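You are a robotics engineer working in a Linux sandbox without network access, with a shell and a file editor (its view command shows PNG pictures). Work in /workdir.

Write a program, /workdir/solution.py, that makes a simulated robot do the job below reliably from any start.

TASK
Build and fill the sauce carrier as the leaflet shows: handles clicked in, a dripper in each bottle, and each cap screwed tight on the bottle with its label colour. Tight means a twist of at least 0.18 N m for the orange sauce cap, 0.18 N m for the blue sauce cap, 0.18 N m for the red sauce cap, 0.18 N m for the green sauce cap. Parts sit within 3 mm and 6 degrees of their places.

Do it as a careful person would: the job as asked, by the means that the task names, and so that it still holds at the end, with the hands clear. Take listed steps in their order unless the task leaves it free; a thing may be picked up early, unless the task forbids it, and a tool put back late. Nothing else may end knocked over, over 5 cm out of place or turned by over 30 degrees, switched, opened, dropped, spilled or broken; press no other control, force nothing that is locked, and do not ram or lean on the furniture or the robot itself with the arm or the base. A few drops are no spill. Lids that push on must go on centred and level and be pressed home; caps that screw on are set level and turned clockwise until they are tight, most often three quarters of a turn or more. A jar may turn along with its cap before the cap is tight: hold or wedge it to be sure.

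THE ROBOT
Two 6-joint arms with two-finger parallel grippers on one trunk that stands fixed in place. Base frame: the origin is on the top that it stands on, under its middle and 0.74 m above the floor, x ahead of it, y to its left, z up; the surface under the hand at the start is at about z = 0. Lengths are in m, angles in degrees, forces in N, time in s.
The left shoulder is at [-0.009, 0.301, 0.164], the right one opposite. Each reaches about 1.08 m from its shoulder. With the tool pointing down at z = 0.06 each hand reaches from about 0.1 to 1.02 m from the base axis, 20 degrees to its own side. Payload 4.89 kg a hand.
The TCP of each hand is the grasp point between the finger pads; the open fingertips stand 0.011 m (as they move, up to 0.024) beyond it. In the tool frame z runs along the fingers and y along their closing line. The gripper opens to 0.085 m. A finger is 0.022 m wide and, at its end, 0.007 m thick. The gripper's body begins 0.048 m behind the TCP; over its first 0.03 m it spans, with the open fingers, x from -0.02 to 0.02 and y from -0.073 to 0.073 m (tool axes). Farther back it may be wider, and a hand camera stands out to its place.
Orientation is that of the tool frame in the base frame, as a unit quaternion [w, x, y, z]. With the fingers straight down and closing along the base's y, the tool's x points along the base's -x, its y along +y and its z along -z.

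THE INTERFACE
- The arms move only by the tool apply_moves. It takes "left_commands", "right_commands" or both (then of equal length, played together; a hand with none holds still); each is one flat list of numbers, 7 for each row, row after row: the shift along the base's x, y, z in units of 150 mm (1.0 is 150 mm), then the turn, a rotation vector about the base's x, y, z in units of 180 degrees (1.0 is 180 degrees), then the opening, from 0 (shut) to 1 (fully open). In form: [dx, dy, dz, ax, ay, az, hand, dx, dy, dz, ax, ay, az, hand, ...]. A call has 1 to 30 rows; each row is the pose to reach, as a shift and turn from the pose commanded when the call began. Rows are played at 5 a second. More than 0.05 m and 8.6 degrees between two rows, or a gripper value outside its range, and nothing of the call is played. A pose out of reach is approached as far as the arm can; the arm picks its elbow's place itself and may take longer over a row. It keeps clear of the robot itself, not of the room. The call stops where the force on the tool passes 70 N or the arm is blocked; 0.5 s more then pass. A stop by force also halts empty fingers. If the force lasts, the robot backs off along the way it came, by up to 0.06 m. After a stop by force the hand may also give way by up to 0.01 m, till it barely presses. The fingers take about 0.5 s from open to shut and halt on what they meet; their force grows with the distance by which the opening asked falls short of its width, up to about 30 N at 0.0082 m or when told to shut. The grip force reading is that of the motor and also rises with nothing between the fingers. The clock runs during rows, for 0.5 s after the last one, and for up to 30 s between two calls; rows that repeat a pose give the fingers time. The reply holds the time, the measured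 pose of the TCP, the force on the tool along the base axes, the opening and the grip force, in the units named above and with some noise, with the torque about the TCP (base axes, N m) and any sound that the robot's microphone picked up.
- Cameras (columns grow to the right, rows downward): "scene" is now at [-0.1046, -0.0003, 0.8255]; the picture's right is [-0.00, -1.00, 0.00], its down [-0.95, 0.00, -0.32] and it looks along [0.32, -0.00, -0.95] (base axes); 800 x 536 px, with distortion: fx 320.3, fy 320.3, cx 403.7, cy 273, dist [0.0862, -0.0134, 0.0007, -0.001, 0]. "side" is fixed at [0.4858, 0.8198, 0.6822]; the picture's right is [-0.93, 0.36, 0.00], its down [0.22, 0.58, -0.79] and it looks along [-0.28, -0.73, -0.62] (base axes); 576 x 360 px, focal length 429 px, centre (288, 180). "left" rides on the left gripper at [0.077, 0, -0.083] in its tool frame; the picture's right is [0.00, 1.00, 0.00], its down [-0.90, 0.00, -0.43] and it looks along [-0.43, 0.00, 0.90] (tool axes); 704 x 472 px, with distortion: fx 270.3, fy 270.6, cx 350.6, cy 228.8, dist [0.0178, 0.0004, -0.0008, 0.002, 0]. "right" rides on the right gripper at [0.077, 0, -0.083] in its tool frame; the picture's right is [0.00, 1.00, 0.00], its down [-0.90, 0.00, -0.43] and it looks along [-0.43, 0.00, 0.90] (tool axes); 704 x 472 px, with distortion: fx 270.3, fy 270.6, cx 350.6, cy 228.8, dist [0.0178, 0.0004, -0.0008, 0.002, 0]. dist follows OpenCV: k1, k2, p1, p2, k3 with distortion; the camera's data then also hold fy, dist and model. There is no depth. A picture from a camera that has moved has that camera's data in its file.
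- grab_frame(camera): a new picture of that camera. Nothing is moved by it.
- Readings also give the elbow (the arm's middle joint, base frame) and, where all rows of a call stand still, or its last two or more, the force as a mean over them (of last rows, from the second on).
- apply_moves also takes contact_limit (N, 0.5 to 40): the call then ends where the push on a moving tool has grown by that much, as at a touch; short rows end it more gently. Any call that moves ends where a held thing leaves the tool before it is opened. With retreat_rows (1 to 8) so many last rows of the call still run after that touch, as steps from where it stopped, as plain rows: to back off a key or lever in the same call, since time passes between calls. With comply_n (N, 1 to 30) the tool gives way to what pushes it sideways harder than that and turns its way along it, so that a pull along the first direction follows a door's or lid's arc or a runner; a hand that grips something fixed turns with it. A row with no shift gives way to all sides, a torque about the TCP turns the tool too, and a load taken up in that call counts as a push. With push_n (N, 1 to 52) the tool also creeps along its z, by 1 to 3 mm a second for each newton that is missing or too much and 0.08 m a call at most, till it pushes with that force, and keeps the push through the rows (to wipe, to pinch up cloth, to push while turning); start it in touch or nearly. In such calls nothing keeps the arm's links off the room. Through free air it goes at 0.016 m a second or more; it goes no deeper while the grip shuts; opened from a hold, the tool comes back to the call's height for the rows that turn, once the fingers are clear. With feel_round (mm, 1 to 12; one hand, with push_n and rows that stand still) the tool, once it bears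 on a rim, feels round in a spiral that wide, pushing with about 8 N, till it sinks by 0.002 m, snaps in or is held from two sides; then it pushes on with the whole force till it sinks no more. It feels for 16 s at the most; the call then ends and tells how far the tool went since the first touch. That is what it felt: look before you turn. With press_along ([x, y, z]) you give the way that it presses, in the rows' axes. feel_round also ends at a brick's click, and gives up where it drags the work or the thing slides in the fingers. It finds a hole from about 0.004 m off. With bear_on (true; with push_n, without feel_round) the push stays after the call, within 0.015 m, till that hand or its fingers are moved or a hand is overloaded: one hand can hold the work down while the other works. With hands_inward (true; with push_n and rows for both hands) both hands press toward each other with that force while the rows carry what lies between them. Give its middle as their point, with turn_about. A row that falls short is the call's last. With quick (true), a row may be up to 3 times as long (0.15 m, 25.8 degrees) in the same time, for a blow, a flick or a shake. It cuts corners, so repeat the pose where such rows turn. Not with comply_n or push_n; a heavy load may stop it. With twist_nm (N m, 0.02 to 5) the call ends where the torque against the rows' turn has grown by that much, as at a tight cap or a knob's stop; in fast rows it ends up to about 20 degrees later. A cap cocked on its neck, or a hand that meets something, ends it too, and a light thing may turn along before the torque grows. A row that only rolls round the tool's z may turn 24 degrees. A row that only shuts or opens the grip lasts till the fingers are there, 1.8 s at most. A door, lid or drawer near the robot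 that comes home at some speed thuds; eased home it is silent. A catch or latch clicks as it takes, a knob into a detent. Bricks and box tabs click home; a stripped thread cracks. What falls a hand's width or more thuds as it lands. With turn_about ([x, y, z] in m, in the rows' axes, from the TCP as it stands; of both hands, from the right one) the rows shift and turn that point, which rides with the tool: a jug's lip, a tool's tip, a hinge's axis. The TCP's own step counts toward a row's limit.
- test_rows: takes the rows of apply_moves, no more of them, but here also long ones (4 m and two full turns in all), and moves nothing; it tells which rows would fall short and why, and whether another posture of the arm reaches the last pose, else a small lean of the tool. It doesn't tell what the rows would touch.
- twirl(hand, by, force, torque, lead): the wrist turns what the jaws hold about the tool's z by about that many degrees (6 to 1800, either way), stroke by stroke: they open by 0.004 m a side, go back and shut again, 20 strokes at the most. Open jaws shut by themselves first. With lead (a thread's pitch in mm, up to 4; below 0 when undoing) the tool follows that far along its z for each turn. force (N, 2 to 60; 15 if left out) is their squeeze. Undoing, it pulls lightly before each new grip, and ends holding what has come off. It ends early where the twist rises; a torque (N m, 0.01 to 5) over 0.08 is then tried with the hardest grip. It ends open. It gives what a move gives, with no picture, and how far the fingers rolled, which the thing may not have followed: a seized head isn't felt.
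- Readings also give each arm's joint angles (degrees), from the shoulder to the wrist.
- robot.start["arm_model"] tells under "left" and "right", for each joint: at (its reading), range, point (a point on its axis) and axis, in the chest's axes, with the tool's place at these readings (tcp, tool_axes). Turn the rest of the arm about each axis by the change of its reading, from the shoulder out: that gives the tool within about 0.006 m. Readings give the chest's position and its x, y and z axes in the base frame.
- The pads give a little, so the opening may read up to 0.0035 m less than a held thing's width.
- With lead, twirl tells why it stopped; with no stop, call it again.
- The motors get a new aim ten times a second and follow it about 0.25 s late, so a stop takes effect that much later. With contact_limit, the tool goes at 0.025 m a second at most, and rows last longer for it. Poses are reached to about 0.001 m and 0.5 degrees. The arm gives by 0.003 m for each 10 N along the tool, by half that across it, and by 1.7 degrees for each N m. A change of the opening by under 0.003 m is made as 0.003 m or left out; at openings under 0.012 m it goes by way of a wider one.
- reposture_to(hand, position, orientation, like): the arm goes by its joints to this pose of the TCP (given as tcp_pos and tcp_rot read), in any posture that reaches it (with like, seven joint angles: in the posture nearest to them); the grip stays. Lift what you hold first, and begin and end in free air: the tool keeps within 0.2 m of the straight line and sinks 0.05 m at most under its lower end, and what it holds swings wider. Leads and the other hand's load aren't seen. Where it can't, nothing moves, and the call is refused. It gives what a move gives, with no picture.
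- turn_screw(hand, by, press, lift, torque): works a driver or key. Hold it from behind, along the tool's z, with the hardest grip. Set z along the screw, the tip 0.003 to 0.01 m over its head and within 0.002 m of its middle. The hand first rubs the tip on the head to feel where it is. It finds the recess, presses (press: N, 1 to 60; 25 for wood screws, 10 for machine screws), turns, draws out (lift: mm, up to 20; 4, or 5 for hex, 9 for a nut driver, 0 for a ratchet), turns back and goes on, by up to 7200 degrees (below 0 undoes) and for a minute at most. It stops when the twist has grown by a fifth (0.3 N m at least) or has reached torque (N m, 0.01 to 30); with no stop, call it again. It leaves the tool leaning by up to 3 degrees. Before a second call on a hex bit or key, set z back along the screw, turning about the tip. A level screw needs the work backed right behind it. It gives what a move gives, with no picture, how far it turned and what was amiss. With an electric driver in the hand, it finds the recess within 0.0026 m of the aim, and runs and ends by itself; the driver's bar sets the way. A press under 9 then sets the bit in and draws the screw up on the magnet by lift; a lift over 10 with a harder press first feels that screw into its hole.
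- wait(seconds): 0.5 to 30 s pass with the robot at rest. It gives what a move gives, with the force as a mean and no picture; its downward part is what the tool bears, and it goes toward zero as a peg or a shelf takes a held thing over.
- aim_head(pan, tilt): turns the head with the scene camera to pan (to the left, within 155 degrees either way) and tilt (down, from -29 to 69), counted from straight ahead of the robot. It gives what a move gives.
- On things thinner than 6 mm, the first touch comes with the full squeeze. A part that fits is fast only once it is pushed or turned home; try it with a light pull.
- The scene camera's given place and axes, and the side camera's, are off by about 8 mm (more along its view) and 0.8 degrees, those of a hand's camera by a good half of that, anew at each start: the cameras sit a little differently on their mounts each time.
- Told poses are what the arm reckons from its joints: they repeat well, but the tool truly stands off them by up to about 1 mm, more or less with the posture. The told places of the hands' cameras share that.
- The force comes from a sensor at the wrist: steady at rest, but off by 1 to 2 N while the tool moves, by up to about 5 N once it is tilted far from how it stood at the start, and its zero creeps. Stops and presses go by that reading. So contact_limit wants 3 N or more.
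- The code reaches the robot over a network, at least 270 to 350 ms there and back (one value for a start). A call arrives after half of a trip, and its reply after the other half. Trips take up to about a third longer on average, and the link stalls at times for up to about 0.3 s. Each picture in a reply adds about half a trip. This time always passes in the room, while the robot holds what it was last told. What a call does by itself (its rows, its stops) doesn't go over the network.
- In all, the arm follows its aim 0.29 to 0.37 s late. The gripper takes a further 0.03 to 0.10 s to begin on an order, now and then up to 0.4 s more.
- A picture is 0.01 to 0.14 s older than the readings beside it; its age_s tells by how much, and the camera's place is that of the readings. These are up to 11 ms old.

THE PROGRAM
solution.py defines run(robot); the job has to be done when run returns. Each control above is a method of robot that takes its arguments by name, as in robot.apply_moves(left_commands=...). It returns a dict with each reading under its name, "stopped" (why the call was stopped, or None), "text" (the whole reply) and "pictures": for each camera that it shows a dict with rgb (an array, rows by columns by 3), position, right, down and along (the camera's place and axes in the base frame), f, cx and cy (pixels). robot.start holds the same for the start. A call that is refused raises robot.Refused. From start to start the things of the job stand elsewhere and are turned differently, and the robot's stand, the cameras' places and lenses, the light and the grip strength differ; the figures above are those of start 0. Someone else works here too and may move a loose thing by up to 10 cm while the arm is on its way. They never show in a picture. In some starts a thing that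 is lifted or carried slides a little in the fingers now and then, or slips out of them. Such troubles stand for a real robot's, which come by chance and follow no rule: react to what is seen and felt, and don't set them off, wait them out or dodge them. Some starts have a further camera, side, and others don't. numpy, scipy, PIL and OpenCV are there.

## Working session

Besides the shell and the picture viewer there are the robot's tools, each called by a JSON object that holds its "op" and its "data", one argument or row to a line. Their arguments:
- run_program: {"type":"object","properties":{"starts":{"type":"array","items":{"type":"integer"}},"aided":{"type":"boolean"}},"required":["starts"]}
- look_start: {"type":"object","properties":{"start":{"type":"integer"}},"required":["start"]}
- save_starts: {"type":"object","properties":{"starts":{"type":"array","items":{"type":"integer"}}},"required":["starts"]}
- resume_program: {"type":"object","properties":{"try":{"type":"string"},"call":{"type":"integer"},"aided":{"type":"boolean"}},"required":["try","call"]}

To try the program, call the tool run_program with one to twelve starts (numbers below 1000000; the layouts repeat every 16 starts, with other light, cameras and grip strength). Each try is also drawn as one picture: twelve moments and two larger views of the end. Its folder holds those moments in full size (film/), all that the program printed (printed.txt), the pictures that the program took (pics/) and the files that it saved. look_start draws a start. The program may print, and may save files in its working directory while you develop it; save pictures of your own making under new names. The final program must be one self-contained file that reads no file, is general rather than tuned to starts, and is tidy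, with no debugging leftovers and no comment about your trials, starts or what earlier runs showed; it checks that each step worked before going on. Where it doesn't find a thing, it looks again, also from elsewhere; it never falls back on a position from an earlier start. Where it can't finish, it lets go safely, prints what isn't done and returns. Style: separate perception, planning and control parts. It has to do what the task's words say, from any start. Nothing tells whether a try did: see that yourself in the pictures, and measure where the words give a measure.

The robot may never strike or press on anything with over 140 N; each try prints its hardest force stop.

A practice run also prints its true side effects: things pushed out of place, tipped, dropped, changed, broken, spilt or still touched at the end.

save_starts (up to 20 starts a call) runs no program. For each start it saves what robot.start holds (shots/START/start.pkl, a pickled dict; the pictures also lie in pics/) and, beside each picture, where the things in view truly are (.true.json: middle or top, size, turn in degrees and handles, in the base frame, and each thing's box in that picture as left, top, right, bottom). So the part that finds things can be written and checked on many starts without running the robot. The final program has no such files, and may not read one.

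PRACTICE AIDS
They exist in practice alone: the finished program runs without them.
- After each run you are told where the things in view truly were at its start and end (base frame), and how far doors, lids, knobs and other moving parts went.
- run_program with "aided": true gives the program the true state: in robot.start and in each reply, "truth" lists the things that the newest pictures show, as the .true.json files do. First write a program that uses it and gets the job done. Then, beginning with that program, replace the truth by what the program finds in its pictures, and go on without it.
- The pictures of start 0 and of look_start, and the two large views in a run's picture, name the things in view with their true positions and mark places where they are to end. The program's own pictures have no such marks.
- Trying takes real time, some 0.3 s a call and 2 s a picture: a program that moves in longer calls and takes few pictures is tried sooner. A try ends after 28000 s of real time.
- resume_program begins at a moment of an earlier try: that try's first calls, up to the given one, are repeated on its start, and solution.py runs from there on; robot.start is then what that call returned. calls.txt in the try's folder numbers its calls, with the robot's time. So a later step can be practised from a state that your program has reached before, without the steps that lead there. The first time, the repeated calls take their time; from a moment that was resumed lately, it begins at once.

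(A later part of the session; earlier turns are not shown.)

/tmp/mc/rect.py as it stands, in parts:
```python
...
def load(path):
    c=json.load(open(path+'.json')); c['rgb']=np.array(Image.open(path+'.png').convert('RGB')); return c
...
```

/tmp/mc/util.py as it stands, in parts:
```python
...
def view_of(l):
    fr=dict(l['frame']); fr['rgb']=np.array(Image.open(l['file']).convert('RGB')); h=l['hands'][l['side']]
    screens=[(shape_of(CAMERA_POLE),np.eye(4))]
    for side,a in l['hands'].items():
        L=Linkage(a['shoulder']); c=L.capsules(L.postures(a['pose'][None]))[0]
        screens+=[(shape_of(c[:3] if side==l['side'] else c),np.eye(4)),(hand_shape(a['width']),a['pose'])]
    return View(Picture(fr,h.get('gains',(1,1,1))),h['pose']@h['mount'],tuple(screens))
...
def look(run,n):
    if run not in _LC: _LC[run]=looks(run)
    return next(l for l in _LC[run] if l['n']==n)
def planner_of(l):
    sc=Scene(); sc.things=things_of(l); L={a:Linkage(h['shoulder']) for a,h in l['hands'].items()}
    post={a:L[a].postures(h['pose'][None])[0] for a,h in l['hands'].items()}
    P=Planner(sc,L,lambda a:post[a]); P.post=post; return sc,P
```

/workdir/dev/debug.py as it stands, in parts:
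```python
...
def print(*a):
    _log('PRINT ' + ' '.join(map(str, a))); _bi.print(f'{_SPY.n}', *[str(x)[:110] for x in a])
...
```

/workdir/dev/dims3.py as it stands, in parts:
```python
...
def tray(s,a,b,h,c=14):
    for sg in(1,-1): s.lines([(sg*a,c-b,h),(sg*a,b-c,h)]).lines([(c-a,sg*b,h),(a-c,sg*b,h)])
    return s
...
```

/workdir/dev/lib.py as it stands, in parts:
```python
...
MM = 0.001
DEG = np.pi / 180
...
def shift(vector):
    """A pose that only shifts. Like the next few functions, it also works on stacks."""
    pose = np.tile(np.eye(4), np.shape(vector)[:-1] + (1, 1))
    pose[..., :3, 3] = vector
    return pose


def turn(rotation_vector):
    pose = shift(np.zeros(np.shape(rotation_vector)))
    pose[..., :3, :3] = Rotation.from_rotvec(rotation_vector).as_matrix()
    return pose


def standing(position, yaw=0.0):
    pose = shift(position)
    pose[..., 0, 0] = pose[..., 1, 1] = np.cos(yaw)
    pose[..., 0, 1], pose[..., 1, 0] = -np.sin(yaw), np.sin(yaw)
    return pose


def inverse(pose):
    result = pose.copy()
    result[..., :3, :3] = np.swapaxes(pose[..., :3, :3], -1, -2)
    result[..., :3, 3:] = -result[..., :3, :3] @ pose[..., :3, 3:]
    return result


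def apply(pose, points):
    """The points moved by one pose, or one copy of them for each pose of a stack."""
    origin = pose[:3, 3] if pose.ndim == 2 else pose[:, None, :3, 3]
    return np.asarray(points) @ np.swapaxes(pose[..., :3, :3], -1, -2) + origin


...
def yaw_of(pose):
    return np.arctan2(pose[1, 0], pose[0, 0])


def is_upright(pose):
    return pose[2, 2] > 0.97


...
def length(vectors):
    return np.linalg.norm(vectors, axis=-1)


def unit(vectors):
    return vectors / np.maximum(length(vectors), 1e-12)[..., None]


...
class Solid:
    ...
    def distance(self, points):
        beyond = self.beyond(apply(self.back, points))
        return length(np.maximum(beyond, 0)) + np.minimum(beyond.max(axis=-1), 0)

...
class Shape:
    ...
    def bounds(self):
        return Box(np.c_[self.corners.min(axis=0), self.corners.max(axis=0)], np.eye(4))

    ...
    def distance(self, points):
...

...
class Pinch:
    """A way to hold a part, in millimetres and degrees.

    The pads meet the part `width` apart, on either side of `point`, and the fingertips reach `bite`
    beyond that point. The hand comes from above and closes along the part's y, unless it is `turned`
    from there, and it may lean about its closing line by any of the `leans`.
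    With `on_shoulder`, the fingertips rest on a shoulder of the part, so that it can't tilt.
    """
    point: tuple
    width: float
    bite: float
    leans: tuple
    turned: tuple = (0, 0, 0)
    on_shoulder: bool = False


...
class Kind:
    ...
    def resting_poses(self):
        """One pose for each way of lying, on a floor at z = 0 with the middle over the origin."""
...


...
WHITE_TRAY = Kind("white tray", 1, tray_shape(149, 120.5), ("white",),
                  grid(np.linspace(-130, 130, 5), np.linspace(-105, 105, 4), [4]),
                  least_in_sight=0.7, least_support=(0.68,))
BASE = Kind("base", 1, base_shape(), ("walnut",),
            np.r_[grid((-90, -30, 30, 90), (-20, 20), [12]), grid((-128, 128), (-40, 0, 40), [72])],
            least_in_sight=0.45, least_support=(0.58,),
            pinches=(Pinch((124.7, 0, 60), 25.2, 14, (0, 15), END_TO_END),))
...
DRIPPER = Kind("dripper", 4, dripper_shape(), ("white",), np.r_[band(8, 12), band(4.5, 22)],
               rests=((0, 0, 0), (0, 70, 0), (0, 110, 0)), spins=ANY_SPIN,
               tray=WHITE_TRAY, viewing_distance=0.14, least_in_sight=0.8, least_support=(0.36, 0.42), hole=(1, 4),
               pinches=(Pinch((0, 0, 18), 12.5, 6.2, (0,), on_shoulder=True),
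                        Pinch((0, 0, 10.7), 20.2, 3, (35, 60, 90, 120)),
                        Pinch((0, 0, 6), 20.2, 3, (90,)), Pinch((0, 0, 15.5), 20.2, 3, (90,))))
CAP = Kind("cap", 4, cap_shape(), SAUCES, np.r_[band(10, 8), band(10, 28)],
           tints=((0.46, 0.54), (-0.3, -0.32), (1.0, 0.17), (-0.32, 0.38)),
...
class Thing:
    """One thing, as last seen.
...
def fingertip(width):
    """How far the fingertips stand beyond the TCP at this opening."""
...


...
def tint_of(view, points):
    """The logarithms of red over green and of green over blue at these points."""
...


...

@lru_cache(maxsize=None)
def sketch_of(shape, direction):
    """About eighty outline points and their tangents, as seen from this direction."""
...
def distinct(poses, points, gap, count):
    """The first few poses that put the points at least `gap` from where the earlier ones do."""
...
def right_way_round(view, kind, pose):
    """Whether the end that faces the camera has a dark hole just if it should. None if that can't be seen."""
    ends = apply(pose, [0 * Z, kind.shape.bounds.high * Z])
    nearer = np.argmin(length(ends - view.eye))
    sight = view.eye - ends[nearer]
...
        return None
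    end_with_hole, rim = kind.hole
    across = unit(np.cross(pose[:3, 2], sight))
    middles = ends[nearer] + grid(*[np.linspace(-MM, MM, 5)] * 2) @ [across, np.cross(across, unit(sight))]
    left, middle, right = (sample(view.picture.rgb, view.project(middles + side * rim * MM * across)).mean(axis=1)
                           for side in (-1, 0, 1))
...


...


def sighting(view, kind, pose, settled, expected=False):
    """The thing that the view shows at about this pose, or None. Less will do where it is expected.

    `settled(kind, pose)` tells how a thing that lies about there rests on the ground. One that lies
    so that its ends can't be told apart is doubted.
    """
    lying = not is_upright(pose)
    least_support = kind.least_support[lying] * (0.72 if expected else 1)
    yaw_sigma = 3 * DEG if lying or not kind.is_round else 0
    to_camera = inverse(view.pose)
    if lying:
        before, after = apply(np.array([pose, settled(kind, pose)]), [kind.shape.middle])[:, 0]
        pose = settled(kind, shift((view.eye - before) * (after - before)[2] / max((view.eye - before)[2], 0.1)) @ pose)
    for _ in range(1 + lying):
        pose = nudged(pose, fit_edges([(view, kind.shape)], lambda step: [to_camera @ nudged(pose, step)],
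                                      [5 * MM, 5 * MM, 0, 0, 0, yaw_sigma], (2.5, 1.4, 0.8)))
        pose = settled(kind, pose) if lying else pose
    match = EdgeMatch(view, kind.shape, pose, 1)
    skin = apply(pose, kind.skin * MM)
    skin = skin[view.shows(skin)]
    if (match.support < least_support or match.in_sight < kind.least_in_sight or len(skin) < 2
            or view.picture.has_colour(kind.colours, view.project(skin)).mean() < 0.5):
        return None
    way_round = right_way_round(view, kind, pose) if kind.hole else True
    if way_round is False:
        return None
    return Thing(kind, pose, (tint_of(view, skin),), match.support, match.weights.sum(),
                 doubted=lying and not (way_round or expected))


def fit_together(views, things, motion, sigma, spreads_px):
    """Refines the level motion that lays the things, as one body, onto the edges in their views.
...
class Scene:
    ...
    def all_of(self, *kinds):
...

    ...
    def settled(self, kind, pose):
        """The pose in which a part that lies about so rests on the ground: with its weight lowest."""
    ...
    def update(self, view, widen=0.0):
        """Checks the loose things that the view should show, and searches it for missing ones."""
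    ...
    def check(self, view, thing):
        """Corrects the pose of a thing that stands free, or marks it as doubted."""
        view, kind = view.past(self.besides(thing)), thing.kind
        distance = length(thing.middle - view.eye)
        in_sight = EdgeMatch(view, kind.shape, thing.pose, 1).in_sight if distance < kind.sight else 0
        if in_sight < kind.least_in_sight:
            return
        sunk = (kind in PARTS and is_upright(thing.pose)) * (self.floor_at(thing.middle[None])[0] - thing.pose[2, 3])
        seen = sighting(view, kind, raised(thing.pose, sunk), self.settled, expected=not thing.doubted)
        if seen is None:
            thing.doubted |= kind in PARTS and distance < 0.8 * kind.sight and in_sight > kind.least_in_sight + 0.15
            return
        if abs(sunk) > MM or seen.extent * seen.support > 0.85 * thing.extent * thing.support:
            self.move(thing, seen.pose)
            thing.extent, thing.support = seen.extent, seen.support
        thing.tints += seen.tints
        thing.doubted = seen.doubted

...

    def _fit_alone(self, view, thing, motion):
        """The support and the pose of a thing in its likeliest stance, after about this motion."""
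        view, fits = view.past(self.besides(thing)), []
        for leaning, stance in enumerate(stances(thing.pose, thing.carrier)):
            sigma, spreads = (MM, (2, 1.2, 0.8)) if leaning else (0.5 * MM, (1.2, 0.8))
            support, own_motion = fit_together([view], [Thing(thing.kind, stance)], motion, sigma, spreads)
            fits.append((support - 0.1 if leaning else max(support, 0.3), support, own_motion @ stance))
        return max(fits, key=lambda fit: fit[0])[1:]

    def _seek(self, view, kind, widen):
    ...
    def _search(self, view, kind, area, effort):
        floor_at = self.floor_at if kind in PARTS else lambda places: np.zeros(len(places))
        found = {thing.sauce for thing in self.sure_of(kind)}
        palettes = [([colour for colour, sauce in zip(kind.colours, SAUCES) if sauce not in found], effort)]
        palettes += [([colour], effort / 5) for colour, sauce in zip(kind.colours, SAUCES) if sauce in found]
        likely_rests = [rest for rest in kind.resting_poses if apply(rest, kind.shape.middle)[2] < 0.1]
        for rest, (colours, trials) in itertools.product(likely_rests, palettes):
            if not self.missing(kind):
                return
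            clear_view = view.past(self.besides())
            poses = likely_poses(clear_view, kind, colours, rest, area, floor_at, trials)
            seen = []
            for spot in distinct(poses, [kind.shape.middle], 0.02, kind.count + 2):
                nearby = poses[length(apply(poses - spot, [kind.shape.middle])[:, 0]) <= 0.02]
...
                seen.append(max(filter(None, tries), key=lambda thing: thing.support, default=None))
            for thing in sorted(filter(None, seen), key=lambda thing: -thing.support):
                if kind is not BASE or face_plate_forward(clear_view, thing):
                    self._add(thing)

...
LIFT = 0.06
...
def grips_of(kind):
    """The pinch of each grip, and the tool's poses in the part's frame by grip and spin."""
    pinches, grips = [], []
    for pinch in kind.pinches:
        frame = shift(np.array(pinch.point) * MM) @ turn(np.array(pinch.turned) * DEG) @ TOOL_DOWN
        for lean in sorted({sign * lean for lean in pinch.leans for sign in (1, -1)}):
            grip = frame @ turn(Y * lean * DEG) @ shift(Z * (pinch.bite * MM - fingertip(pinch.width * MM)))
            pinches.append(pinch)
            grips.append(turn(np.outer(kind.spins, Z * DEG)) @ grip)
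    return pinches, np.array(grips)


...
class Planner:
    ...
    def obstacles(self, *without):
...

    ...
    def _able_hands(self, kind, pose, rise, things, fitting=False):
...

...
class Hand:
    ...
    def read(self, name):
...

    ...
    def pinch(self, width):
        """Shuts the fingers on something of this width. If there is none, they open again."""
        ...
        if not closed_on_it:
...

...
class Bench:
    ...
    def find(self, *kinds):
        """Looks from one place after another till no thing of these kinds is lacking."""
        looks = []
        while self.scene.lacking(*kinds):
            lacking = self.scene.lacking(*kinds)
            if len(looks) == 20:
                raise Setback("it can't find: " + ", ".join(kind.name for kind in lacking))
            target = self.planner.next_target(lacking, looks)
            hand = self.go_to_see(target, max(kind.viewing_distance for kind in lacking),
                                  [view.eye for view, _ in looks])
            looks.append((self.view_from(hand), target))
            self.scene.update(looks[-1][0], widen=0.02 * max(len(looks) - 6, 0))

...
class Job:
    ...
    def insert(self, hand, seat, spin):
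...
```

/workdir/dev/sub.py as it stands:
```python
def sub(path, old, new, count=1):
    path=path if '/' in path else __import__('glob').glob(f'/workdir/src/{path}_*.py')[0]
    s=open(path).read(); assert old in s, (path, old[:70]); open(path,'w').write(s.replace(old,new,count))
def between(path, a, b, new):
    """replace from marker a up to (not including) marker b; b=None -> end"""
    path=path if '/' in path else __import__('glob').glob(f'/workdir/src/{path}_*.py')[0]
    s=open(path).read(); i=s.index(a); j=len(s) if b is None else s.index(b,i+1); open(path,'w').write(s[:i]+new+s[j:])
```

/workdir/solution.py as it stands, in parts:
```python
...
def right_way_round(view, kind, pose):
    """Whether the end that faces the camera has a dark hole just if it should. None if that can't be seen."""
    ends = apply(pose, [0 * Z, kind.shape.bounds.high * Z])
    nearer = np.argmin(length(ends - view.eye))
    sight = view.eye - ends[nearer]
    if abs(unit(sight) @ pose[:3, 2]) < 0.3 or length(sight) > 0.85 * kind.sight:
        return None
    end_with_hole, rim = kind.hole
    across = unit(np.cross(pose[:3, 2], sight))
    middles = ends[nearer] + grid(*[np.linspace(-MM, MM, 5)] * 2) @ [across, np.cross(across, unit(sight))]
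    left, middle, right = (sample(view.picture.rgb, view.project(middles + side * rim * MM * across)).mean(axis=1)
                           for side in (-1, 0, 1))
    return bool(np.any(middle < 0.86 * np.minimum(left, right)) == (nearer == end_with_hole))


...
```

```bash
cd /workdir && cat dev/t_drip2.py dev/t_drip3.py; cat dev/build.sh; cat dev/resume.sh; ls runs | sed 's/_start.*//' | uniq -c | tail -15
```

```text
from util import *
# upright drippers: support, bias and hole test for two shapes
old=[(0, 6.75), (9.3, 6.75), (9.3, 10.1), (12, 10.1), (12, 6.15), (22, 6.15)]
new=[(0, 5.9), (9.2, 6.75), (9.2, 10), (12.2, 10), (12.2, 6.15), (22, 6.05)]
V={'old':Shape(1).lathe(old).rings([(0, 6.75), (12, 10.1), (22, 6.15), (22, 1.7)]),
   'new':Shape(1).lathe(new).rings([(0, 5.9),(9.2,10), (12.2, 10), (22, 6.05), (22, 1.7)])}
R=[]; DRIPPER.least_support=(0,0)
for run in sorted(glob.glob('/workdir/runs/028_*')):
    run=run.split('/')[-1]
    for l in looks(run):
        if not l['file']: continue
        h=l['hands'][l['side']]; eye=(h['pose']@h['mount'])[:3,3]
        ts=[t for t in l['truth'] if 'dripper' in t['name'] and t.get('tilt',0)<5 and t['centre'][2]<.02 and length(t['centre']-eye)<.308]
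        if not ts: continue
        v=view_of(l); sc,P=planner_of(l)
        cv=v.past([x for x in sc.besides() if not (x.kind is DRIPPER and x.state==LOOSE)])
        for t in ts:
            p=np.array(t['centre']); row=[length(p-eye)]
            if not cv.shows(p[None])[0]: continue
            for sh in V.values():
                DRIPPER.shape=sh; s=sighting(cv,DRIPPER,shift(p-.011*Z),sc.settled)
                if s: row+=[s.support,length((s.middle-p)[:2])*1000,{True:1,False:0,None:np.nan}[right_way_round(cv,DRIPPER,s.pose)]]
            if len(row)==7: R.append(row)
R=np.array(R)
for lo,hi in (0,.21),(.21,.262),(.262,.31):
    r=R[(R[:,0]>=lo)&(R[:,0]<hi)]
    for k,n in enumerate(V): print(lo,hi,len(r),n,'sup',np.percentile(r[:,1+3*k],[2,10,50,90]),'err',np.percentile(r[:,2+3*k],[50,90]),'hole',np.nanmean(r[:,3+3*k]) if hi<.3 else '')
from util import *
# false drippers: search each look with all loose drippers forgotten
for run in sys.argv[1:]:
    n=0
    for l in looks(run):
        if not l['file']: continue
        sc,P=planner_of(l); h=l['hands'][l['side']]; eye=(h['pose']@h['mount'])[:3,3]
        if not sc.all_of(WHITE_TRAY) or length((sc.all_of(WHITE_TRAY)[0].middle-eye)[:2])>.3 or eye[2]>.3: continue
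        v=view_of(l); n+=1
        sc.things=[x for x in sc.things if not (x.kind is DRIPPER and x.state!=HELD)]
        sc._seek(v,DRIPPER,0.05)
        T=[t for t in l['truth'] if 'dripper' in t['name']]
        for x in sc.all_of(DRIPPER):
            if x.state==HELD: continue
            t=min(T,key=lambda t:length(t['centre']-x.middle),default=None)
            tilt=np.arccos(x.pose[2,2])/DEG
            d=length(t['centre']-x.middle) if t else 9
            if d>.004 or abs(t.get('tilt',0)-tilt)>10 or tilt>10: print(run,l['n'],'BAD' if d>.004 or abs(t.get('tilt',0)-tilt)>10 else 'ok',x.middle*1000,'tilt %.0f'%tilt,'true',t and t.get('tilt',0),'d %.3f sup %.2f'%(d,x.support),'hint' if x.doubted else '',flush=True)
    print(run,n,'looks')
#!/bin/bash
# build.sh        -> dev/lib.py only;  build.sh debug [extra.py] -> solution.py with logging;  build.sh final -> clean solution.py
cd /workdir; cat src/[a-z]_*.py > dev/lib.py
if [ "$1" = debug ]; then cat dev/lib.py dev/debug.py $2 > solution.py; fi
if [ "$1" = final ]; then cp dev/lib.py solution.py; fi
python -c "import ast;ast.parse(open('/workdir/dev/lib.py').read())"
#!/bin/bash
# resume.sh RUN_startS N [extra.py]: build solution.py that restores the state stored at look N
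cd /workdir; python - "$1" "$2" <<'P'
import pickle,sys
f=open(f'/workdir/runs/{sys.argv[1]}/looks.pkl','rb')
while True:
    l=pickle.load(f)
    if l['n']==int(sys.argv[2]): break
l.pop('truth'); l.pop('frame')
open('/tmp/_res.py','w').write(f"_RESUME = _pk.loads({pickle.dumps(l)!r})\n")
P
cat $3 /dev/null >> /tmp/_res.py; dev/build.sh debug /tmp/_res.py
     12 016
      8 017
      1 018
     12 019
     10 020
      1 021
     10 022
      1 023
      1 024
     12 025
     12 026
      1 027
     12 028
     12 029
     12 031
```

```bash
cd /workdir/dev && cat > /tmp/e1.py <<'EOF'
import sys; sys.path.insert(0,'/workdir/dev')
from sub import *
sub('e','''    if abs(unit(sight) @ pose[:3, 2]) < 0.3 or length(sight) > 0.85 * kind.sight:
        return None
''','''    if abs(unit(sight) @ pose[:3, 2]) < 0.3:
        return None
''')
sub('e','''    return bool(np.any(middle < 0.86 * np.minimum(left, right)) == (nearer == end_with_hole))
''','''    dark = np.any(middle < 0.86 * np.minimum(left, right))
    return bool(dark == (nearer == end_with_hole)) if dark or length(sight) < 0.85 * kind.sight else None


def end_for_end(kind, pose):
    """The pose of a thing that lies in the same place with its ends swapped."""
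    return pose @ shift(kind.shape.middle) @ turn(np.pi * Y) @ shift(-kind.shape.middle)
''')
sub('e','''                tries = [sighting(clear_view, kind, pose, self.settled)
                         for pose in distinct(nearby, kind.shape.bounds.corners, 4 * MM, 3)]
''','''                guesses = distinct(nearby, kind.shape.bounds.corners, 4 * MM, 3)
                guesses += [end_for_end(kind, pose) for pose in guesses if kind.hole and not is_upright(pose)]
                tries = [sighting(clear_view, kind, pose, self.settled) for pose in guesses]
''')
EOF
python /tmp/e1.py && ./build.sh && cat > tmp.py <<'EOF'
from util import *
run='031_start82'
for n in 391,401,403,407,412,419,454,470:
    l=look(run,n); sc,P=planner_of(l); v=view_of(l)
    sc.things=[x for x in sc.things if not (x.kind is DRIPPER and x.doubted)]
    sc.things.append(Thing(DRIPPER,shift([.35,.6,.2]),doubted=True))
    sc._seek(v,DRIPPER,0.05)
    x=sc.things[-1]
    print(n,x.middle*1000,x.pose[:3,2],'sup %.2f'%x.support,x.doubted)
    if n==391:
        print([t for t in l['truth'] if 'dripper' in t['name']])
        base=sc.all_of(BASE)[0]; print(base.pose[:3,3],yaw_of(base.pose)/DEG)
        t=time.time(); print(P._able_hands(DRIPPER,x.pose,LIFT,P.obstacles(x)).keys(), time.time()-t)
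EOF
python tmp.py
```

```text
391 [350. 600. 211.] [0. 0. 1.] sup 0.00 True
[{'name': 'white dripper', 'centre': [0.308, 0.562, 0.156], 'size': [0.02, 0.02, 0.022], 'yaw': -44.0, 'tilt': 0, 'foot_top_z': [0.145, 0.167]}, {'name': 'white dripper', 'centre': [0.31, 0.618, 0.156], 'size': [0.02, 0.02, 0.022], 'yaw': -44.0, 'tilt': 0, 'foot_top_z': [0.145, 0.167]}, {'name': 'white dripper', 'centre': [0.376, 0.641, 0.01], 'size': [0.02, 0.02, 0.022], 'yaw': -18.0, 'tilt': 68, 'foot_top_z': [-0.007, 0.027]}, {'name': 'white dripper', 'centre': [0.309, 0.504, 0.187], 'size': [0.02, 0.02, 0.022], 'yaw': -46.0, 'tilt': 0, 'foot_top_z': [0.176, 0.198]}]
[0.31 0.59 0.  ] -90.40421207263783
dict_keys(['left', 'right']) 1.1016201972961426
401 [350. 600. 211.] [0. 0. 1.] sup 0.00 True
403 [376.7  640.61   9.86] [-0.75 -0.52  0.41] sup 0.66 True
407 [350. 600. 211.] [0. 0. 1.] sup 0.00 True
412 [350. 600. 211.] [0. 0. 1.] sup 0.00 True
419 [376.78 639.97   9.71] [ 0.77  0.52 -0.37] sup 0.43 True
454 [376.68 640.92   9.71] [ 0.76  0.54 -0.37] sup 0.66 True
470 [350. 600. 211.] [0. 0. 1.] sup 0.00 True
```

```bash
cd /workdir/dev && cat > /tmp/e2.py <<'EOF'
import sys; sys.path.insert(0,'/workdir/dev')
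from sub import *
sub('e','''                guesses = distinct(nearby, kind.shape.bounds.corners, 4 * MM, 3)
                guesses += [end_for_end(kind, pose) for pose in guesses if kind.hole and not is_upright(pose)]
                tries = [sighting(clear_view, kind, pose, self.settled) for pose in guesses]
''','''                tries = [sighting(clear_view, kind, pose, self.settled)
                         for pose in distinct(nearby, kind.shape.bounds.corners, 4 * MM, 3)]
''')
between('e','def end_for_end','def sighting','')
sub('e','''    if way_round is False:
        return None
    return Thing(kind, pose, (tint_of(view, skin),), match.support, match.weights.sum(),
                 doubted=lying and not (way_round or expected))
''','''    if way_round is False:
        if not lying:
            return None
        pose = settled(kind, pose @ shift(2 * kind.shape.middle) @ turn(np.pi * Y))
    return Thing(kind, pose, (tint_of(view, skin),), match.support, match.weights.sum(),
                 doubted=lying and way_round is None and not expected)
''')
sub('e','''        if abs(sunk) > MM or seen.extent * seen.support > 0.85 * thing.extent * thing.support:
''','''        if thing.doubted or abs(sunk) > MM or seen.extent * seen.support > 0.85 * thing.extent * thing.support:
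''')
sub('e','''    def _fit_alone(self, view''','''    def believe_lying(self, *kinds):
        """Takes things whose ends could not be told apart to lie as they seemed to, till a close look tells."""
        for thing in self.all_of(*kinds):
            if thing.kind.hole and not is_upright(thing.pose):
                thing.doubted = False

    def _fit_alone(self, view''')
sub('i','''            if len(looks) == 20:
''','''            if len(looks) == 20:
                self.scene.believe_lying(*lacking)
''')
EOF
python /tmp/e2.py && ./build.sh && cat > tmp.py <<'EOF'
from util import *
run='031_start82'
hint=None
for n in 454,391,401,403,407,412,419,470:
    l=look(run,n); sc,P=planner_of(l); v=view_of(l)
    sc.things=[x for x in sc.things if not (x.kind is DRIPPER and x.doubted)]
    sc.things.append(copy.copy(hint) if hint else Thing(DRIPPER,shift([.35,.6,.2]),doubted=True))
    x=sc.things[-1]
    sc.update(v,0.05)
    hint=hint or x
    print(n,x.middle*1000,x.pose[:3,2],'sup %.2f'%x.support,x.doubted)
    if n==391:
        base=sc.all_of(BASE)[0]; print(base.pose[:3,3],yaw_of(base.pose)/DEG)
        t=time.time(); print(P._able_hands(DRIPPER,x.pose,LIFT,P.obstacles(x)).keys(), time.time()-t)
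        pickle.dump(x.pose,open('/tmp/x82.pkl','wb'))
EOF
python tmp.py
```

```text
454 [376.68 640.92   9.71] [ 0.76  0.54 -0.37] sup 0.66 True
391 [376.73 641.65   9.86] [-0.74 -0.54  0.41] sup 0.65 False
[0.31 0.59 0.  ] -90.40421207263783
dict_keys([]) 0.20241355895996094
401 [376.68 640.92   9.71] [ 0.76  0.54 -0.37] sup 0.66 True
403 [376.99 640.86   9.71] [ 0.76  0.53 -0.37] sup 0.63 True
407 [376.68 640.92   9.71] [ 0.76  0.54 -0.37] sup 0.66 True
412 [376.68 640.92   9.71] [ 0.76  0.54 -0.37] sup 0.66 True
419 [376.78 640.     9.71] [ 0.75  0.55 -0.37] sup 0.46 True
470 [376.68 640.92   9.71] [ 0.76  0.54 -0.37] sup 0.66 True
```

```bash
cd /workdir; for r in 019 020 022 025 026 028 029 031; do grep -H "slipped out" runs/${r}_*/printed.txt | sed 's#runs/##; s#/printed.txt##' ; done; cat dev/mc1.txt | tail -n +14; cat dev/x_topple.py
```

```text
019_start22:213 Setback: the bottle slipped out of the fingers.
019_start23:105 Setback: the divider slipped out of the fingers.
020_start0:182 Setback: the divider slipped out of the fingers.
020_start17:117 Setback: the divider slipped out of the fingers.
020_start18:364 Setback: the bottle slipped out of the fingers.
020_start21:93 Setback: the divider slipped out of the fingers.
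020_start22:129 Setback: the divider slipped out of the fingers.
020_start29:248 Setback: the bottle slipped out of the fingers.
022_start32:213 Setback: the bottle slipped out of the fingers.
022_start34:69 Setback: the slat slipped out of the fingers.
022_start38:90 Setback: the divider slipped out of the fingers.
022_start40:122 Setback: the divider slipped out of the fingers.
025_start33:51 Setback: the slat slipped out of the fingers.
025_start33:143 Setback: the bottle slipped out of the fingers.
025_start35:117 Setback: the divider slipped out of the fingers.
025_start35:177 Setback: the bottle slipped out of the fingers.
025_start37:195 Setback: the bottle slipped out of the fingers.
025_start39:150 Setback: the bottle slipped out of the fingers.
025_start39:215 Setback: the bottle slipped out of the fingers.
025_start42:192 Setback: the bottle slipped out of the fingers.
025_start43:179 Setback: the divider slipped out of the fingers.
025_start45:86 Setback: the divider slipped out of the fingers.
025_start45:211 Setback: the bottle slipped out of the fingers.
025_start46:55 Setback: the slat slipped out of the fingers.
025_start46:154 Setback: the bottle slipped out of the fingers.
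025_start54:167 Setback: the bottle slipped out of the fingers.
025_start56:208 Setback: the bottle slipped out of the fingers.
025_start57:204 Setback: the bottle slipped out of the fingers.
026_start33:170 Setback: the bottle slipped out of the fingers.
026_start35:146 Setback: the bottle slipped out of the fingers.
026_start35:183 Setback: the bottle slipped out of the fingers.
026_start48:247 Setback: the bottle slipped out of the fingers.
026_start49:197 Setback: the bottle slipped out of the fingers.
026_start50:125 Setback: the divider slipped out of the fingers.
026_start52:240 Setback: the bottle slipped out of the fingers.
026_start53:121 Setback: the divider slipped out of the fingers.
026_start53:161 Setback: the bottle slipped out of the fingers.
026_start53:692 Setback: the handle slipped out of the fingers.
026_start57:178 Setback: the bottle slipped out of the fingers.
026_start58:334 Setback: the bottle slipped out of the fingers.
026_start59:114 Setback: the divider slipped out of the fingers.
026_start59:218 Setback: the bottle slipped out of the fingers.
026_start60:68 Setback: the slat slipped out of the fingers.
028_start70:67 Setback: the slat slipped out of the fingers.
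028_start72:610 Setback: the handle slipped out of the fingers.
028_start73:676 Setback: the handle slipped out of the fingers.
029_start101:Setback: the bottle slipped out of the fingers.
029_start101:Setback: the bottle slipped out of the fingers.
029_start103:Setback: the divider slipped out of the fingers.
029_start103:Setback: the bottle slipped out of the fingers.
029_start108:Setback: the bottle slipped out of the fingers.
031_start82:304 Setback: the dripper slipped out of the fingers.
seed 13 y0 0.15 base [0.29 0.17] -1 red [ 0.06 -0.09  0.07] cap [ 0.15 -0.14]  54
seed 14 y0 0.6 base [0.3  0.62] 51 red [0.01 0.15 0.07] cap [0.06 0.25] shift [ 44. -12.  14.] relay:red_dripper relay:green_dripper 82
seed 15 y0 0.15 base [0.29 0.16] -56 red [ 0.11 -0.04  0.07] cap [ 0.05 -0.1 ]  49
seed 16 y0 0.55 base [0.35 0.57] -126 red [0.16 0.08 0.07] cap [0.11 0.25] shift [-14.  -4.  14.] relay:green_dripper 63
seed 17 y0 0.35 base [0.32 0.33] 40 red [ 0.15 -0.1   0.02] cap [0.13 0.1 ] shift [14. -4.  0.] relay:red_bottle 70
seed 18 y0 0.15 base [0.31 0.09] 169 red [ 0.14 -0.13  0.07] cap [ 0.14 -0.27]  46
seed 19 y0 0.55 base [0.35 0.57] 14 red [0.13 0.09 0.07] cap [0.07 0.11] shift [  0.   0. -14.] relay:orange_dripper 55
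seed 20 y0 0.15 base [0.29 0.14] -33 red [ 0.12 -0.14  0.07] cap [ 0.13 -0.23]  48
seed 21 y0 0.15 base [0.38 0.15] -109 red [ 0.11 -0.13  0.07] cap [ 0.05 -0.24]  49
seed 22 y0 0.35 base [0.29 0.34] 39 red [0.05 0.11 0.02] cap [ 0.12 -0.06] shift [29. -8. 14.] relay:red_bottle relay:red_bottle 153
seed 23 y0 0 base [ 0.3  -0.02] -31 red [-0.04 -0.19  0.07] cap [ 0.03 -0.28]  49
seed 24 y0 0.55 base [0.34 0.54] 23 red [0.09 0.1  0.07] cap [0.18 0.12] shift [  8.  29. -28.] relay:orange_dripper 120
seed 25 y0 0.25 base [0.3  0.22] -179 red [ 0.1  -0.17  0.02] cap [ 0.16 -0.03] relay:red_bottle 57
seed 26 y0 0.15 base [0.29 0.16] 113 red [ 0.16 -0.18  0.02] cap [ 0.11 -0.24] relay:red_bottle 59
seed 27 y0 0 base [ 0.24 -0.03] 155 red [-0.04 -0.19  0.07] cap [ 0.04 -0.24] shift [14. -4.  0.]  66
seed 28 y0 0.5 base [0.28 0.52] -61 red [-0.01  0.13  0.07] cap [0.11 0.07] relay:blue_dripper relay:red_dripper 54
seed 29 y0 0.25 base [0.28 0.22] -43 red [ 0.01 -0.15  0.07] cap [0.16 0.02] shift [  8. -29.  28.]  106
seed 30 y0 0.15 base [0.29 0.15] 102 red [ 0.1  -0.15  0.07] cap [ 0.17 -0.1 ]  52
seed 31 y0 0.55 base [0.38 0.56] -104 red [0.11 0.11 0.02] cap [0.21 0.21] relay:red_bottle relay:green_dripper 56
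seed 32 y0 0.15 base [0.33 0.15] 149 red [ 0.1  -0.16  0.07] cap [ 0.16 -0.1 ]  52
seed 33 y0 0.15 base [0.32 0.16] 16 red [ 0.01 -0.17  0.07] cap [ 0.12 -0.28]  52
seed 34 y0 0 base [0.25 0.  ] -6 red [-0.04 -0.18  0.07] cap [ 0.07 -0.27]  45
seed 35 y0 0.15 base [0.28 0.13] 147 red [ 0.15 -0.15  0.07] cap [ 0.06 -0.15]  52
seed 36 y0 0.55 base [0.33 0.54] 135 red [0.06 0.12 0.07] cap [0.12 0.24] relay:green_dripper 50
seed 37 y0 0.6 base [0.24 0.61] -65 red [-0.    0.16  0.07] cap [0.13 0.16] relay:red_dripper relay:green_dripper 47
seed 38 y0 0.15 base [0.35 0.15] 156 red [ 0.1  -0.17  0.02] cap [ 0.12 -0.25] relay:red_bottle 56
seed 39 y0 0.25 base [0.29 0.21] 29 red [ 0.24 -0.03  0.08] cap [ 0.09 -0.09]  52

# ---- development only: topple one bottle at its first lift ----
_pick = Bench.pick_up; _rng = np.random.default_rng(); _TOP = [int(_rng.integers(3))]
def _pick2(self, part, transfer):
    if part.kind is BOTTLE and is_upright(part.pose):
        _TOP[0] -= 1
        if _TOP[0] == -1:
            hand, pose_in_tool = self.hands[transfer.side], self.grasp(part, transfer)
            p0 = hand.pose; hand.glide(raised(p0, 0.035))
            a = _rng.uniform(0, 2 * np.pi); c = shift(part.pose[:3, 3] + 0.095 * Z)
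            print('INJECT topple', part.sauce, 'toward', round(a / DEG - 90))
            hand.glide(c @ turn(25 * DEG * np.array([np.cos(a), np.sin(a), 0])) @ inverse(c) @ hand.pose)
            hand.set_opening(0.05); hand.set_opening(0.05); hand.glide(raised(p0, LIFT))
            self.origin = part.pose, part.carrier
            hand.hold(part, pose_in_tool); hand.set_opening(0)
    return _pick(self, part, transfer)
Bench.pick_up = _pick2
```

```bash
cd /workdir/dev && cat > tmp.py <<'EOF'
from util import *
S=DRIPPER.shape.surface
for th in 0,22,45,68,90:
    y=turn(np.array([th,0,0])*DEG)[:3,1]; d=(S-np.array([0,0,10.7])*MM)@y; print(th,d.min()*1000,d.max()*1000)
l=look('031_start82',391); sc,P=planner_of(l)
sc.things=[x for x in sc.things if not (x.kind is DRIPPER and x.doubted)]
pose=pickle.load(open('/tmp/x82.pkl','rb'))
x=Thing(DRIPPER,pose); sc.things.append(x)
old=DRIPPER.pinches
new=old+(Pinch((0, 0, 10.7), 20, 3, (45,65,90,115,135),(22,0,0)),Pinch((0, 0, 11), 24, 3, (35,60,90,120,145),(45,0,0)),Pinch((0, 0, 11), 24.8, 3, (0,20,160,180),(68,0,0)))
base=sc.all_of(BASE)[0]; tray=sc.all_of(WHITE_TRAY)[0]
rng=np.random.default_rng(0)
poses=[pose]
while len(poses)<41:
    if len(poses)%2: p=apply(base.pose,np.array([rng.uniform(-.14,.14),rng.choice([-1,1])*rng.uniform(.058,.085),0]))
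    else: p=apply(tray.pose,np.array([rng.uniform(-.13,.13),rng.choice([-1,1])*rng.uniform(.09,.107),0.004]))
    q=standing(p,rng.uniform(0,6.28))@DRIPPER.resting_poses[rng.integers(1,3)]
    if min(t.distance(apply(q,S)+.5*MM*Z).min() for t in sc.things if t is not x)>0: poses.append(q)
for pin in old,new:
    DRIPPER.pinches=pin; grips_of.cache_clear(); t=time.time(); r=[]
    for q in poses:
        h=P._able_hands(DRIPPER,q,LIFT,P.obstacles(x)); r.append(len(h))
    print(r[0],'base',r[1::2],'rim',r[2::2],time.time()-t)
print([round(abs(apply(inverse(base.pose),apply(q,DRIPPER.shape.middle))[1])*1000) for q in poses[1::2]])
EOF
python tmp.py
```

```text
0 -10.0 10.0
22 -9.833748435791742 9.84251682572887
45 -11.734213517766877 12.2683026535866
68 -12.129054699134866 12.743547446770963
90 -10.700000000000001 11.3
0 base [0, 0, 0, 0, 0, 1, 1, 1, 0, 1, 0, 1, 0, 0, 0, 0, 0, 0, 0, 0] rim [0, 0, 0, 1, 2, 1, 0, 0, 0, 0, 0, 0, 0, 0, 0, 0, 0, 2, 1, 2] 5.849583387374878
0 base [1, 1, 1, 1, 0, 1, 1, 1, 0, 1, 1, 1, 0, 1, 0, 0, 1, 0, 0, 1] rim [2, 2, 2, 2, 2, 2, 2, 0, 2, 0, 2, 2, 0, 0, 2, 2, 0, 2, 1, 2] 16.32533049583435
[74, 78, 76, 72, 64, 64, 63, 71, 72, 83, 80, 75, 81, 82, 66, 59, 65, 71, 67, 83]
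```

```bash
cd /workdir/dev && python - <<'EOF'
s=open('tmp.py').read()
s=s.replace("base=sc.all_of","""def skewed(skew,width,leans,aside): return Pinch(tuple(apply(turn(X*skew*DEG), aside*Z) + 10.8*Z), width, 3, leans, (skew,0,0))
old=old[:1]+tuple(skewed(s,w,(35,60,90,120,145),a) for a in (0,-6,6) for s,w in ((0,20.2),(22,20),(45,24)))
new=old[:1]+tuple(skewed(s,w,(10,35,60,90,120,145,170),a) for a in (0,-6,6) for s,w in ((0,20.2),(22,20),(45,24),(64,24.8)))
base=sc.all_of""",1)
open('tmp.py','w').write(s)
EOF
python tmp.py | tail -3
```

```text
1 base [0, 1, 1, 1, 0, 1, 1, 1, 0, 1, 1, 1, 0, 1, 0, 0, 0, 0, 0, 1] rim [1, 2, 2, 2, 2, 2, 2, 2, 2, 0, 2, 2, 2, 0, 2, 2, 2, 2, 2, 2] 22.69718861579895
1 base [1, 1, 1, 1, 1, 1, 1, 1, 0, 1, 1, 1, 0, 1, 0, 0, 1, 0, 0, 1] rim [2, 2, 2, 2, 2, 2, 2, 2, 2, 1, 2, 2, 2, 1, 2, 2, 2, 2, 2, 2] 44.04163837432861
[74, 78, 76, 72, 64, 64, 63, 71, 72, 83, 80, 75, 81, 82, 66, 59, 65, 71, 67, 83]
```

```bash
cd /workdir/dev && cat > /tmp/e3.py <<'EOF'
import sys; sys.path.insert(0,'/workdir/dev')
from sub import *
sub('c','''    from there, and it may lean about its closing line by any of the `leans`.
''','''    from there. It may lean about its closing line by any of the `leans`, and stand `aside` along its x.
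''')
sub('c','''    turned: tuple = (0, 0, 0)
    on_shoulder''','''    turned: tuple = (0, 0, 0)
    aside: float = 0.0
    on_shoulder''')
sub('g','''        for lean in sorted({sign * lean for lean in pinch.leans for sign in (1, -1)}):
            grip = frame @ turn(Y * lean * DEG) @ shift(Z * (pinch.bite * MM - fingertip(pinch.width * MM)))
''','''        reach = pinch.bite * MM - fingertip(pinch.width * MM)
        for lean, aside in itertools.product(either_way(*pinch.leans), either_way(pinch.aside)):
            grip = frame @ turn(Y * lean * DEG) @ shift(X * aside * MM + Z * reach)
''')
sub('g','''@lru_cache(maxsize=None)
def grips_of''','''def either_way(*amounts):
    return sorted({sign * amount for amount in amounts for sign in (1, -1)})


@lru_cache(maxsize=None)
def grips_of''')
EOF
python /tmp/e3.py && ./build.sh && python - <<'EOF'
s=open('tmp.py').read()
a=s.index('def skewed'); b=s.index('base=sc.all_of')
s=s[:a]+'''def mk(sk,asides,leans): return old[:1]+tuple(Pinch((0,0,10.8),w,3,leans,(sg,0,0),a) for s,w in sk for sg in either_way(s) for a in asides)
SETS=[mk(((0,20.2),(22,20),(45,24),(66,24.8)),(0,7),(10,35,60,90,120,145,170)),
      mk(((0,20.2),(30,21.5),(62,24.8)),(0,7),(10,35,60,90,120,145,170)),
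      mk(((0,20.2),(30,21.5),(62,24.8)),(0,7),(35,60,90,120,145)),
      mk(((0,20.2),),(0,),(35,60,90,120))+mk(((0,20.2),(30,21.5),(62,24.8)),(6,),(35,60,90,120,145))[1:],
      mk(((0,20.2),),(0,),(35,60,90,120))+mk(((0,20.2),(22,20),(45,24),(66,24.8)),(6,),(35,60,90,120,145))[1:]]
'''+s[b:]
s=s.replace('for pin in old,new:','for pin in SETS:').replace("print(r[0],'base'","print(np.count_nonzero(r),r[0],'base'")
open('tmp.py','w').write(s)
EOF
python tmp.py | tail -6
```

```text
36 1 base [1, 2, 1, 1, 1, 1, 1, 1, 0, 1, 1, 1, 0, 1, 0, 0, 1, 1, 0, 1] rim [2, 2, 2, 2, 2, 2, 2, 2, 2, 1, 2, 2, 2, 2, 2, 2, 2, 2, 2, 2] 68.87746405601501
37 1 base [1, 2, 1, 1, 1, 1, 1, 1, 0, 1, 1, 1, 0, 1, 0, 1, 1, 1, 0, 1] rim [2, 2, 2, 2, 2, 2, 2, 2, 2, 2, 2, 2, 2, 1, 2, 2, 2, 2, 2, 2] 51.86686587333679
37 1 base [1, 2, 1, 1, 1, 1, 1, 1, 0, 1, 1, 1, 0, 1, 0, 1, 1, 1, 0, 1] rim [2, 2, 2, 2, 2, 2, 2, 2, 2, 2, 2, 2, 2, 1, 2, 2, 2, 2, 2, 2] 43.8672993183136
37 1 base [1, 2, 1, 1, 1, 1, 1, 1, 0, 1, 1, 1, 0, 1, 0, 1, 1, 1, 0, 1] rim [2, 2, 2, 2, 2, 2, 2, 2, 2, 2, 2, 2, 2, 2, 2, 2, 2, 2, 2, 2] 28.136688232421875
36 1 base [1, 1, 1, 1, 1, 1, 1, 1, 0, 1, 1, 1, 0, 1, 0, 0, 1, 1, 0, 1] rim [2, 2, 2, 2, 2, 2, 2, 2, 2, 1, 2, 2, 2, 2, 2, 2, 2, 2, 2, 2] 36.479004859924316
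[74, 78, 76, 72, 64, 64, 63, 71, 72, 83, 80, 75, 81, 82, 66, 59, 65, 71, 67, 83]
```

```bash
cd /workdir/dev && cat > /tmp/e4.py <<'EOF'
import sys; sys.path.insert(0,'/workdir/dev')
from sub import *
sub('c','''                        Pinch((0, 0, 6), 20.2, 3, (90,)), Pinch((0, 0, 15.5), 20.2, 3, (90,))))
''','''                        *(Pinch((0, 0, 10.8), width, 3, (35, 60, 90, 120, 145), (skew, 0, 0), aside=6)
                          for skew, width in ((0, 20.2), (30, 21.5), (-30, 21.5), (62, 24.8), (-62, 24.8)))))
''')
EOF
python /tmp/e4.py && ./build.sh && python lint.py; cd .. && dev/resume.sh 031_start82 391
```

```text
2474 lines
```

{"op": "resume_program", "data": {
  "try": "031_start82",
  "call": 391,
  "aided": true
}}

```text
start 82: the program ran to its end; ended at 1211 s after 79 calls; force stops 0; side effects: none; picture: runs/032_start82/film.png
truly, at the start (base frame, m): sauce carrier base middle [0.309, 0.59, 0.036], turned -91.0 degrees; notched side slat middle [0.405, 0.9, 0.032], turned -90.0 degrees; notched side slat middle [0.347, 0.9, 0.032], turned -90.0 degrees; divider middle [0.285, 0.988, 0.032], turned -90.0 degrees; divider middle [0.285, 0.9, 0.032], turned -90.0 degrees; divider middle [0.285, 0.812, 0.032], turned -90.0 degrees; comeback sauce bottle middle [0.251, 0.24, 0.075], turned -90.0 degrees; white dripper middle [0.391, 0.389, 0.015], turned -90.0 degrees; ranch sauce bottle middle [0.391, 0.239, 0.075], turned -90.0 degrees; white dripper middle [0.321, 0.39, 0.015], turned -90.0 degrees; hot pepper sauce bottle middle [0.039, 0.13, 0.023], turned 169.0 degrees; white dripper middle [0.251, 0.39, 0.015], turned -90.0 degrees; green tomato sauce bottle middle [0.321, 0.24, 0.075], turned -90.0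 degrees; white dripper middle [0.181, 0.39, 0.015], turned -90.0 degrees; wire carrier handle middle [0.205, 0.96, 0.041], turned 0.0 degrees; wire carrier handle middle [0.205, 0.84, 0.041], turned 0.0 degrees
truly, at the end (base frame, m): sauce carrier base middle [0.31, 0.59, 0.036], turned -90.0 degrees; notched side slat middle [0.34, 0.589, 0.04], turned -90.0 degrees; notched side slat middle [0.279, 0.59, 0.04], turned -90.0 degrees; divider middle [0.31, 0.533, 0.04], turned 179.0 degrees; divider middle [0.31, 0.647, 0.04], turned 179.0 degrees; divider middle [0.31, 0.59, 0.04], turned 180.0 degrees; comeback sauce bottle middle [0.311, 0.675, 0.083], turned -16.0 degrees; white dripper middle [0.308, 0.562, 0.156], turned -44.0 degrees; ranch sauce bottle middle [0.31, 0.618, 0.083], turned -16.0 degrees; white dripper middle [0.31, 0.618, 0.156], turned -44.0 degrees; hot pepper sauce bottle middle [0.308, 0.562, 0.083], turned 110.0 degrees; white dripper middle [0.311, 0.675, 0.156], turned -5.0 degrees; green tomato sauce bottle middle [0.309, 0.505, 0.083], turned -31.0 degrees; white dripper middle [0.435, 0.538, 0.01], turned -29.0 degrees; wire carrier handle middle [0.205, 0.96, 0.041], turned 0.0 degrees; wire carrier handle middle [0.205, 0.84, 0.041], turned 0.0 degrees
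468 Setback: no hand can bring the green dripper.
468 Setback: no hand can bring the green dripper.
468 Setback: no hand can bring the green dripper.
468 Setback: no hand can bring the green dripper.
468 Setback: no hand can bring the green dripper.
468 Setback: no hand can bring the green dripper.
468 Setback: no hand can bring the green dripper.
468 Setback: no hand can bring the green dripper.
470 Not done: green dripper, orange cap, blue cap, red cap, green cap, handle, handle.
calls 470 sim 1211 cpu 69
```

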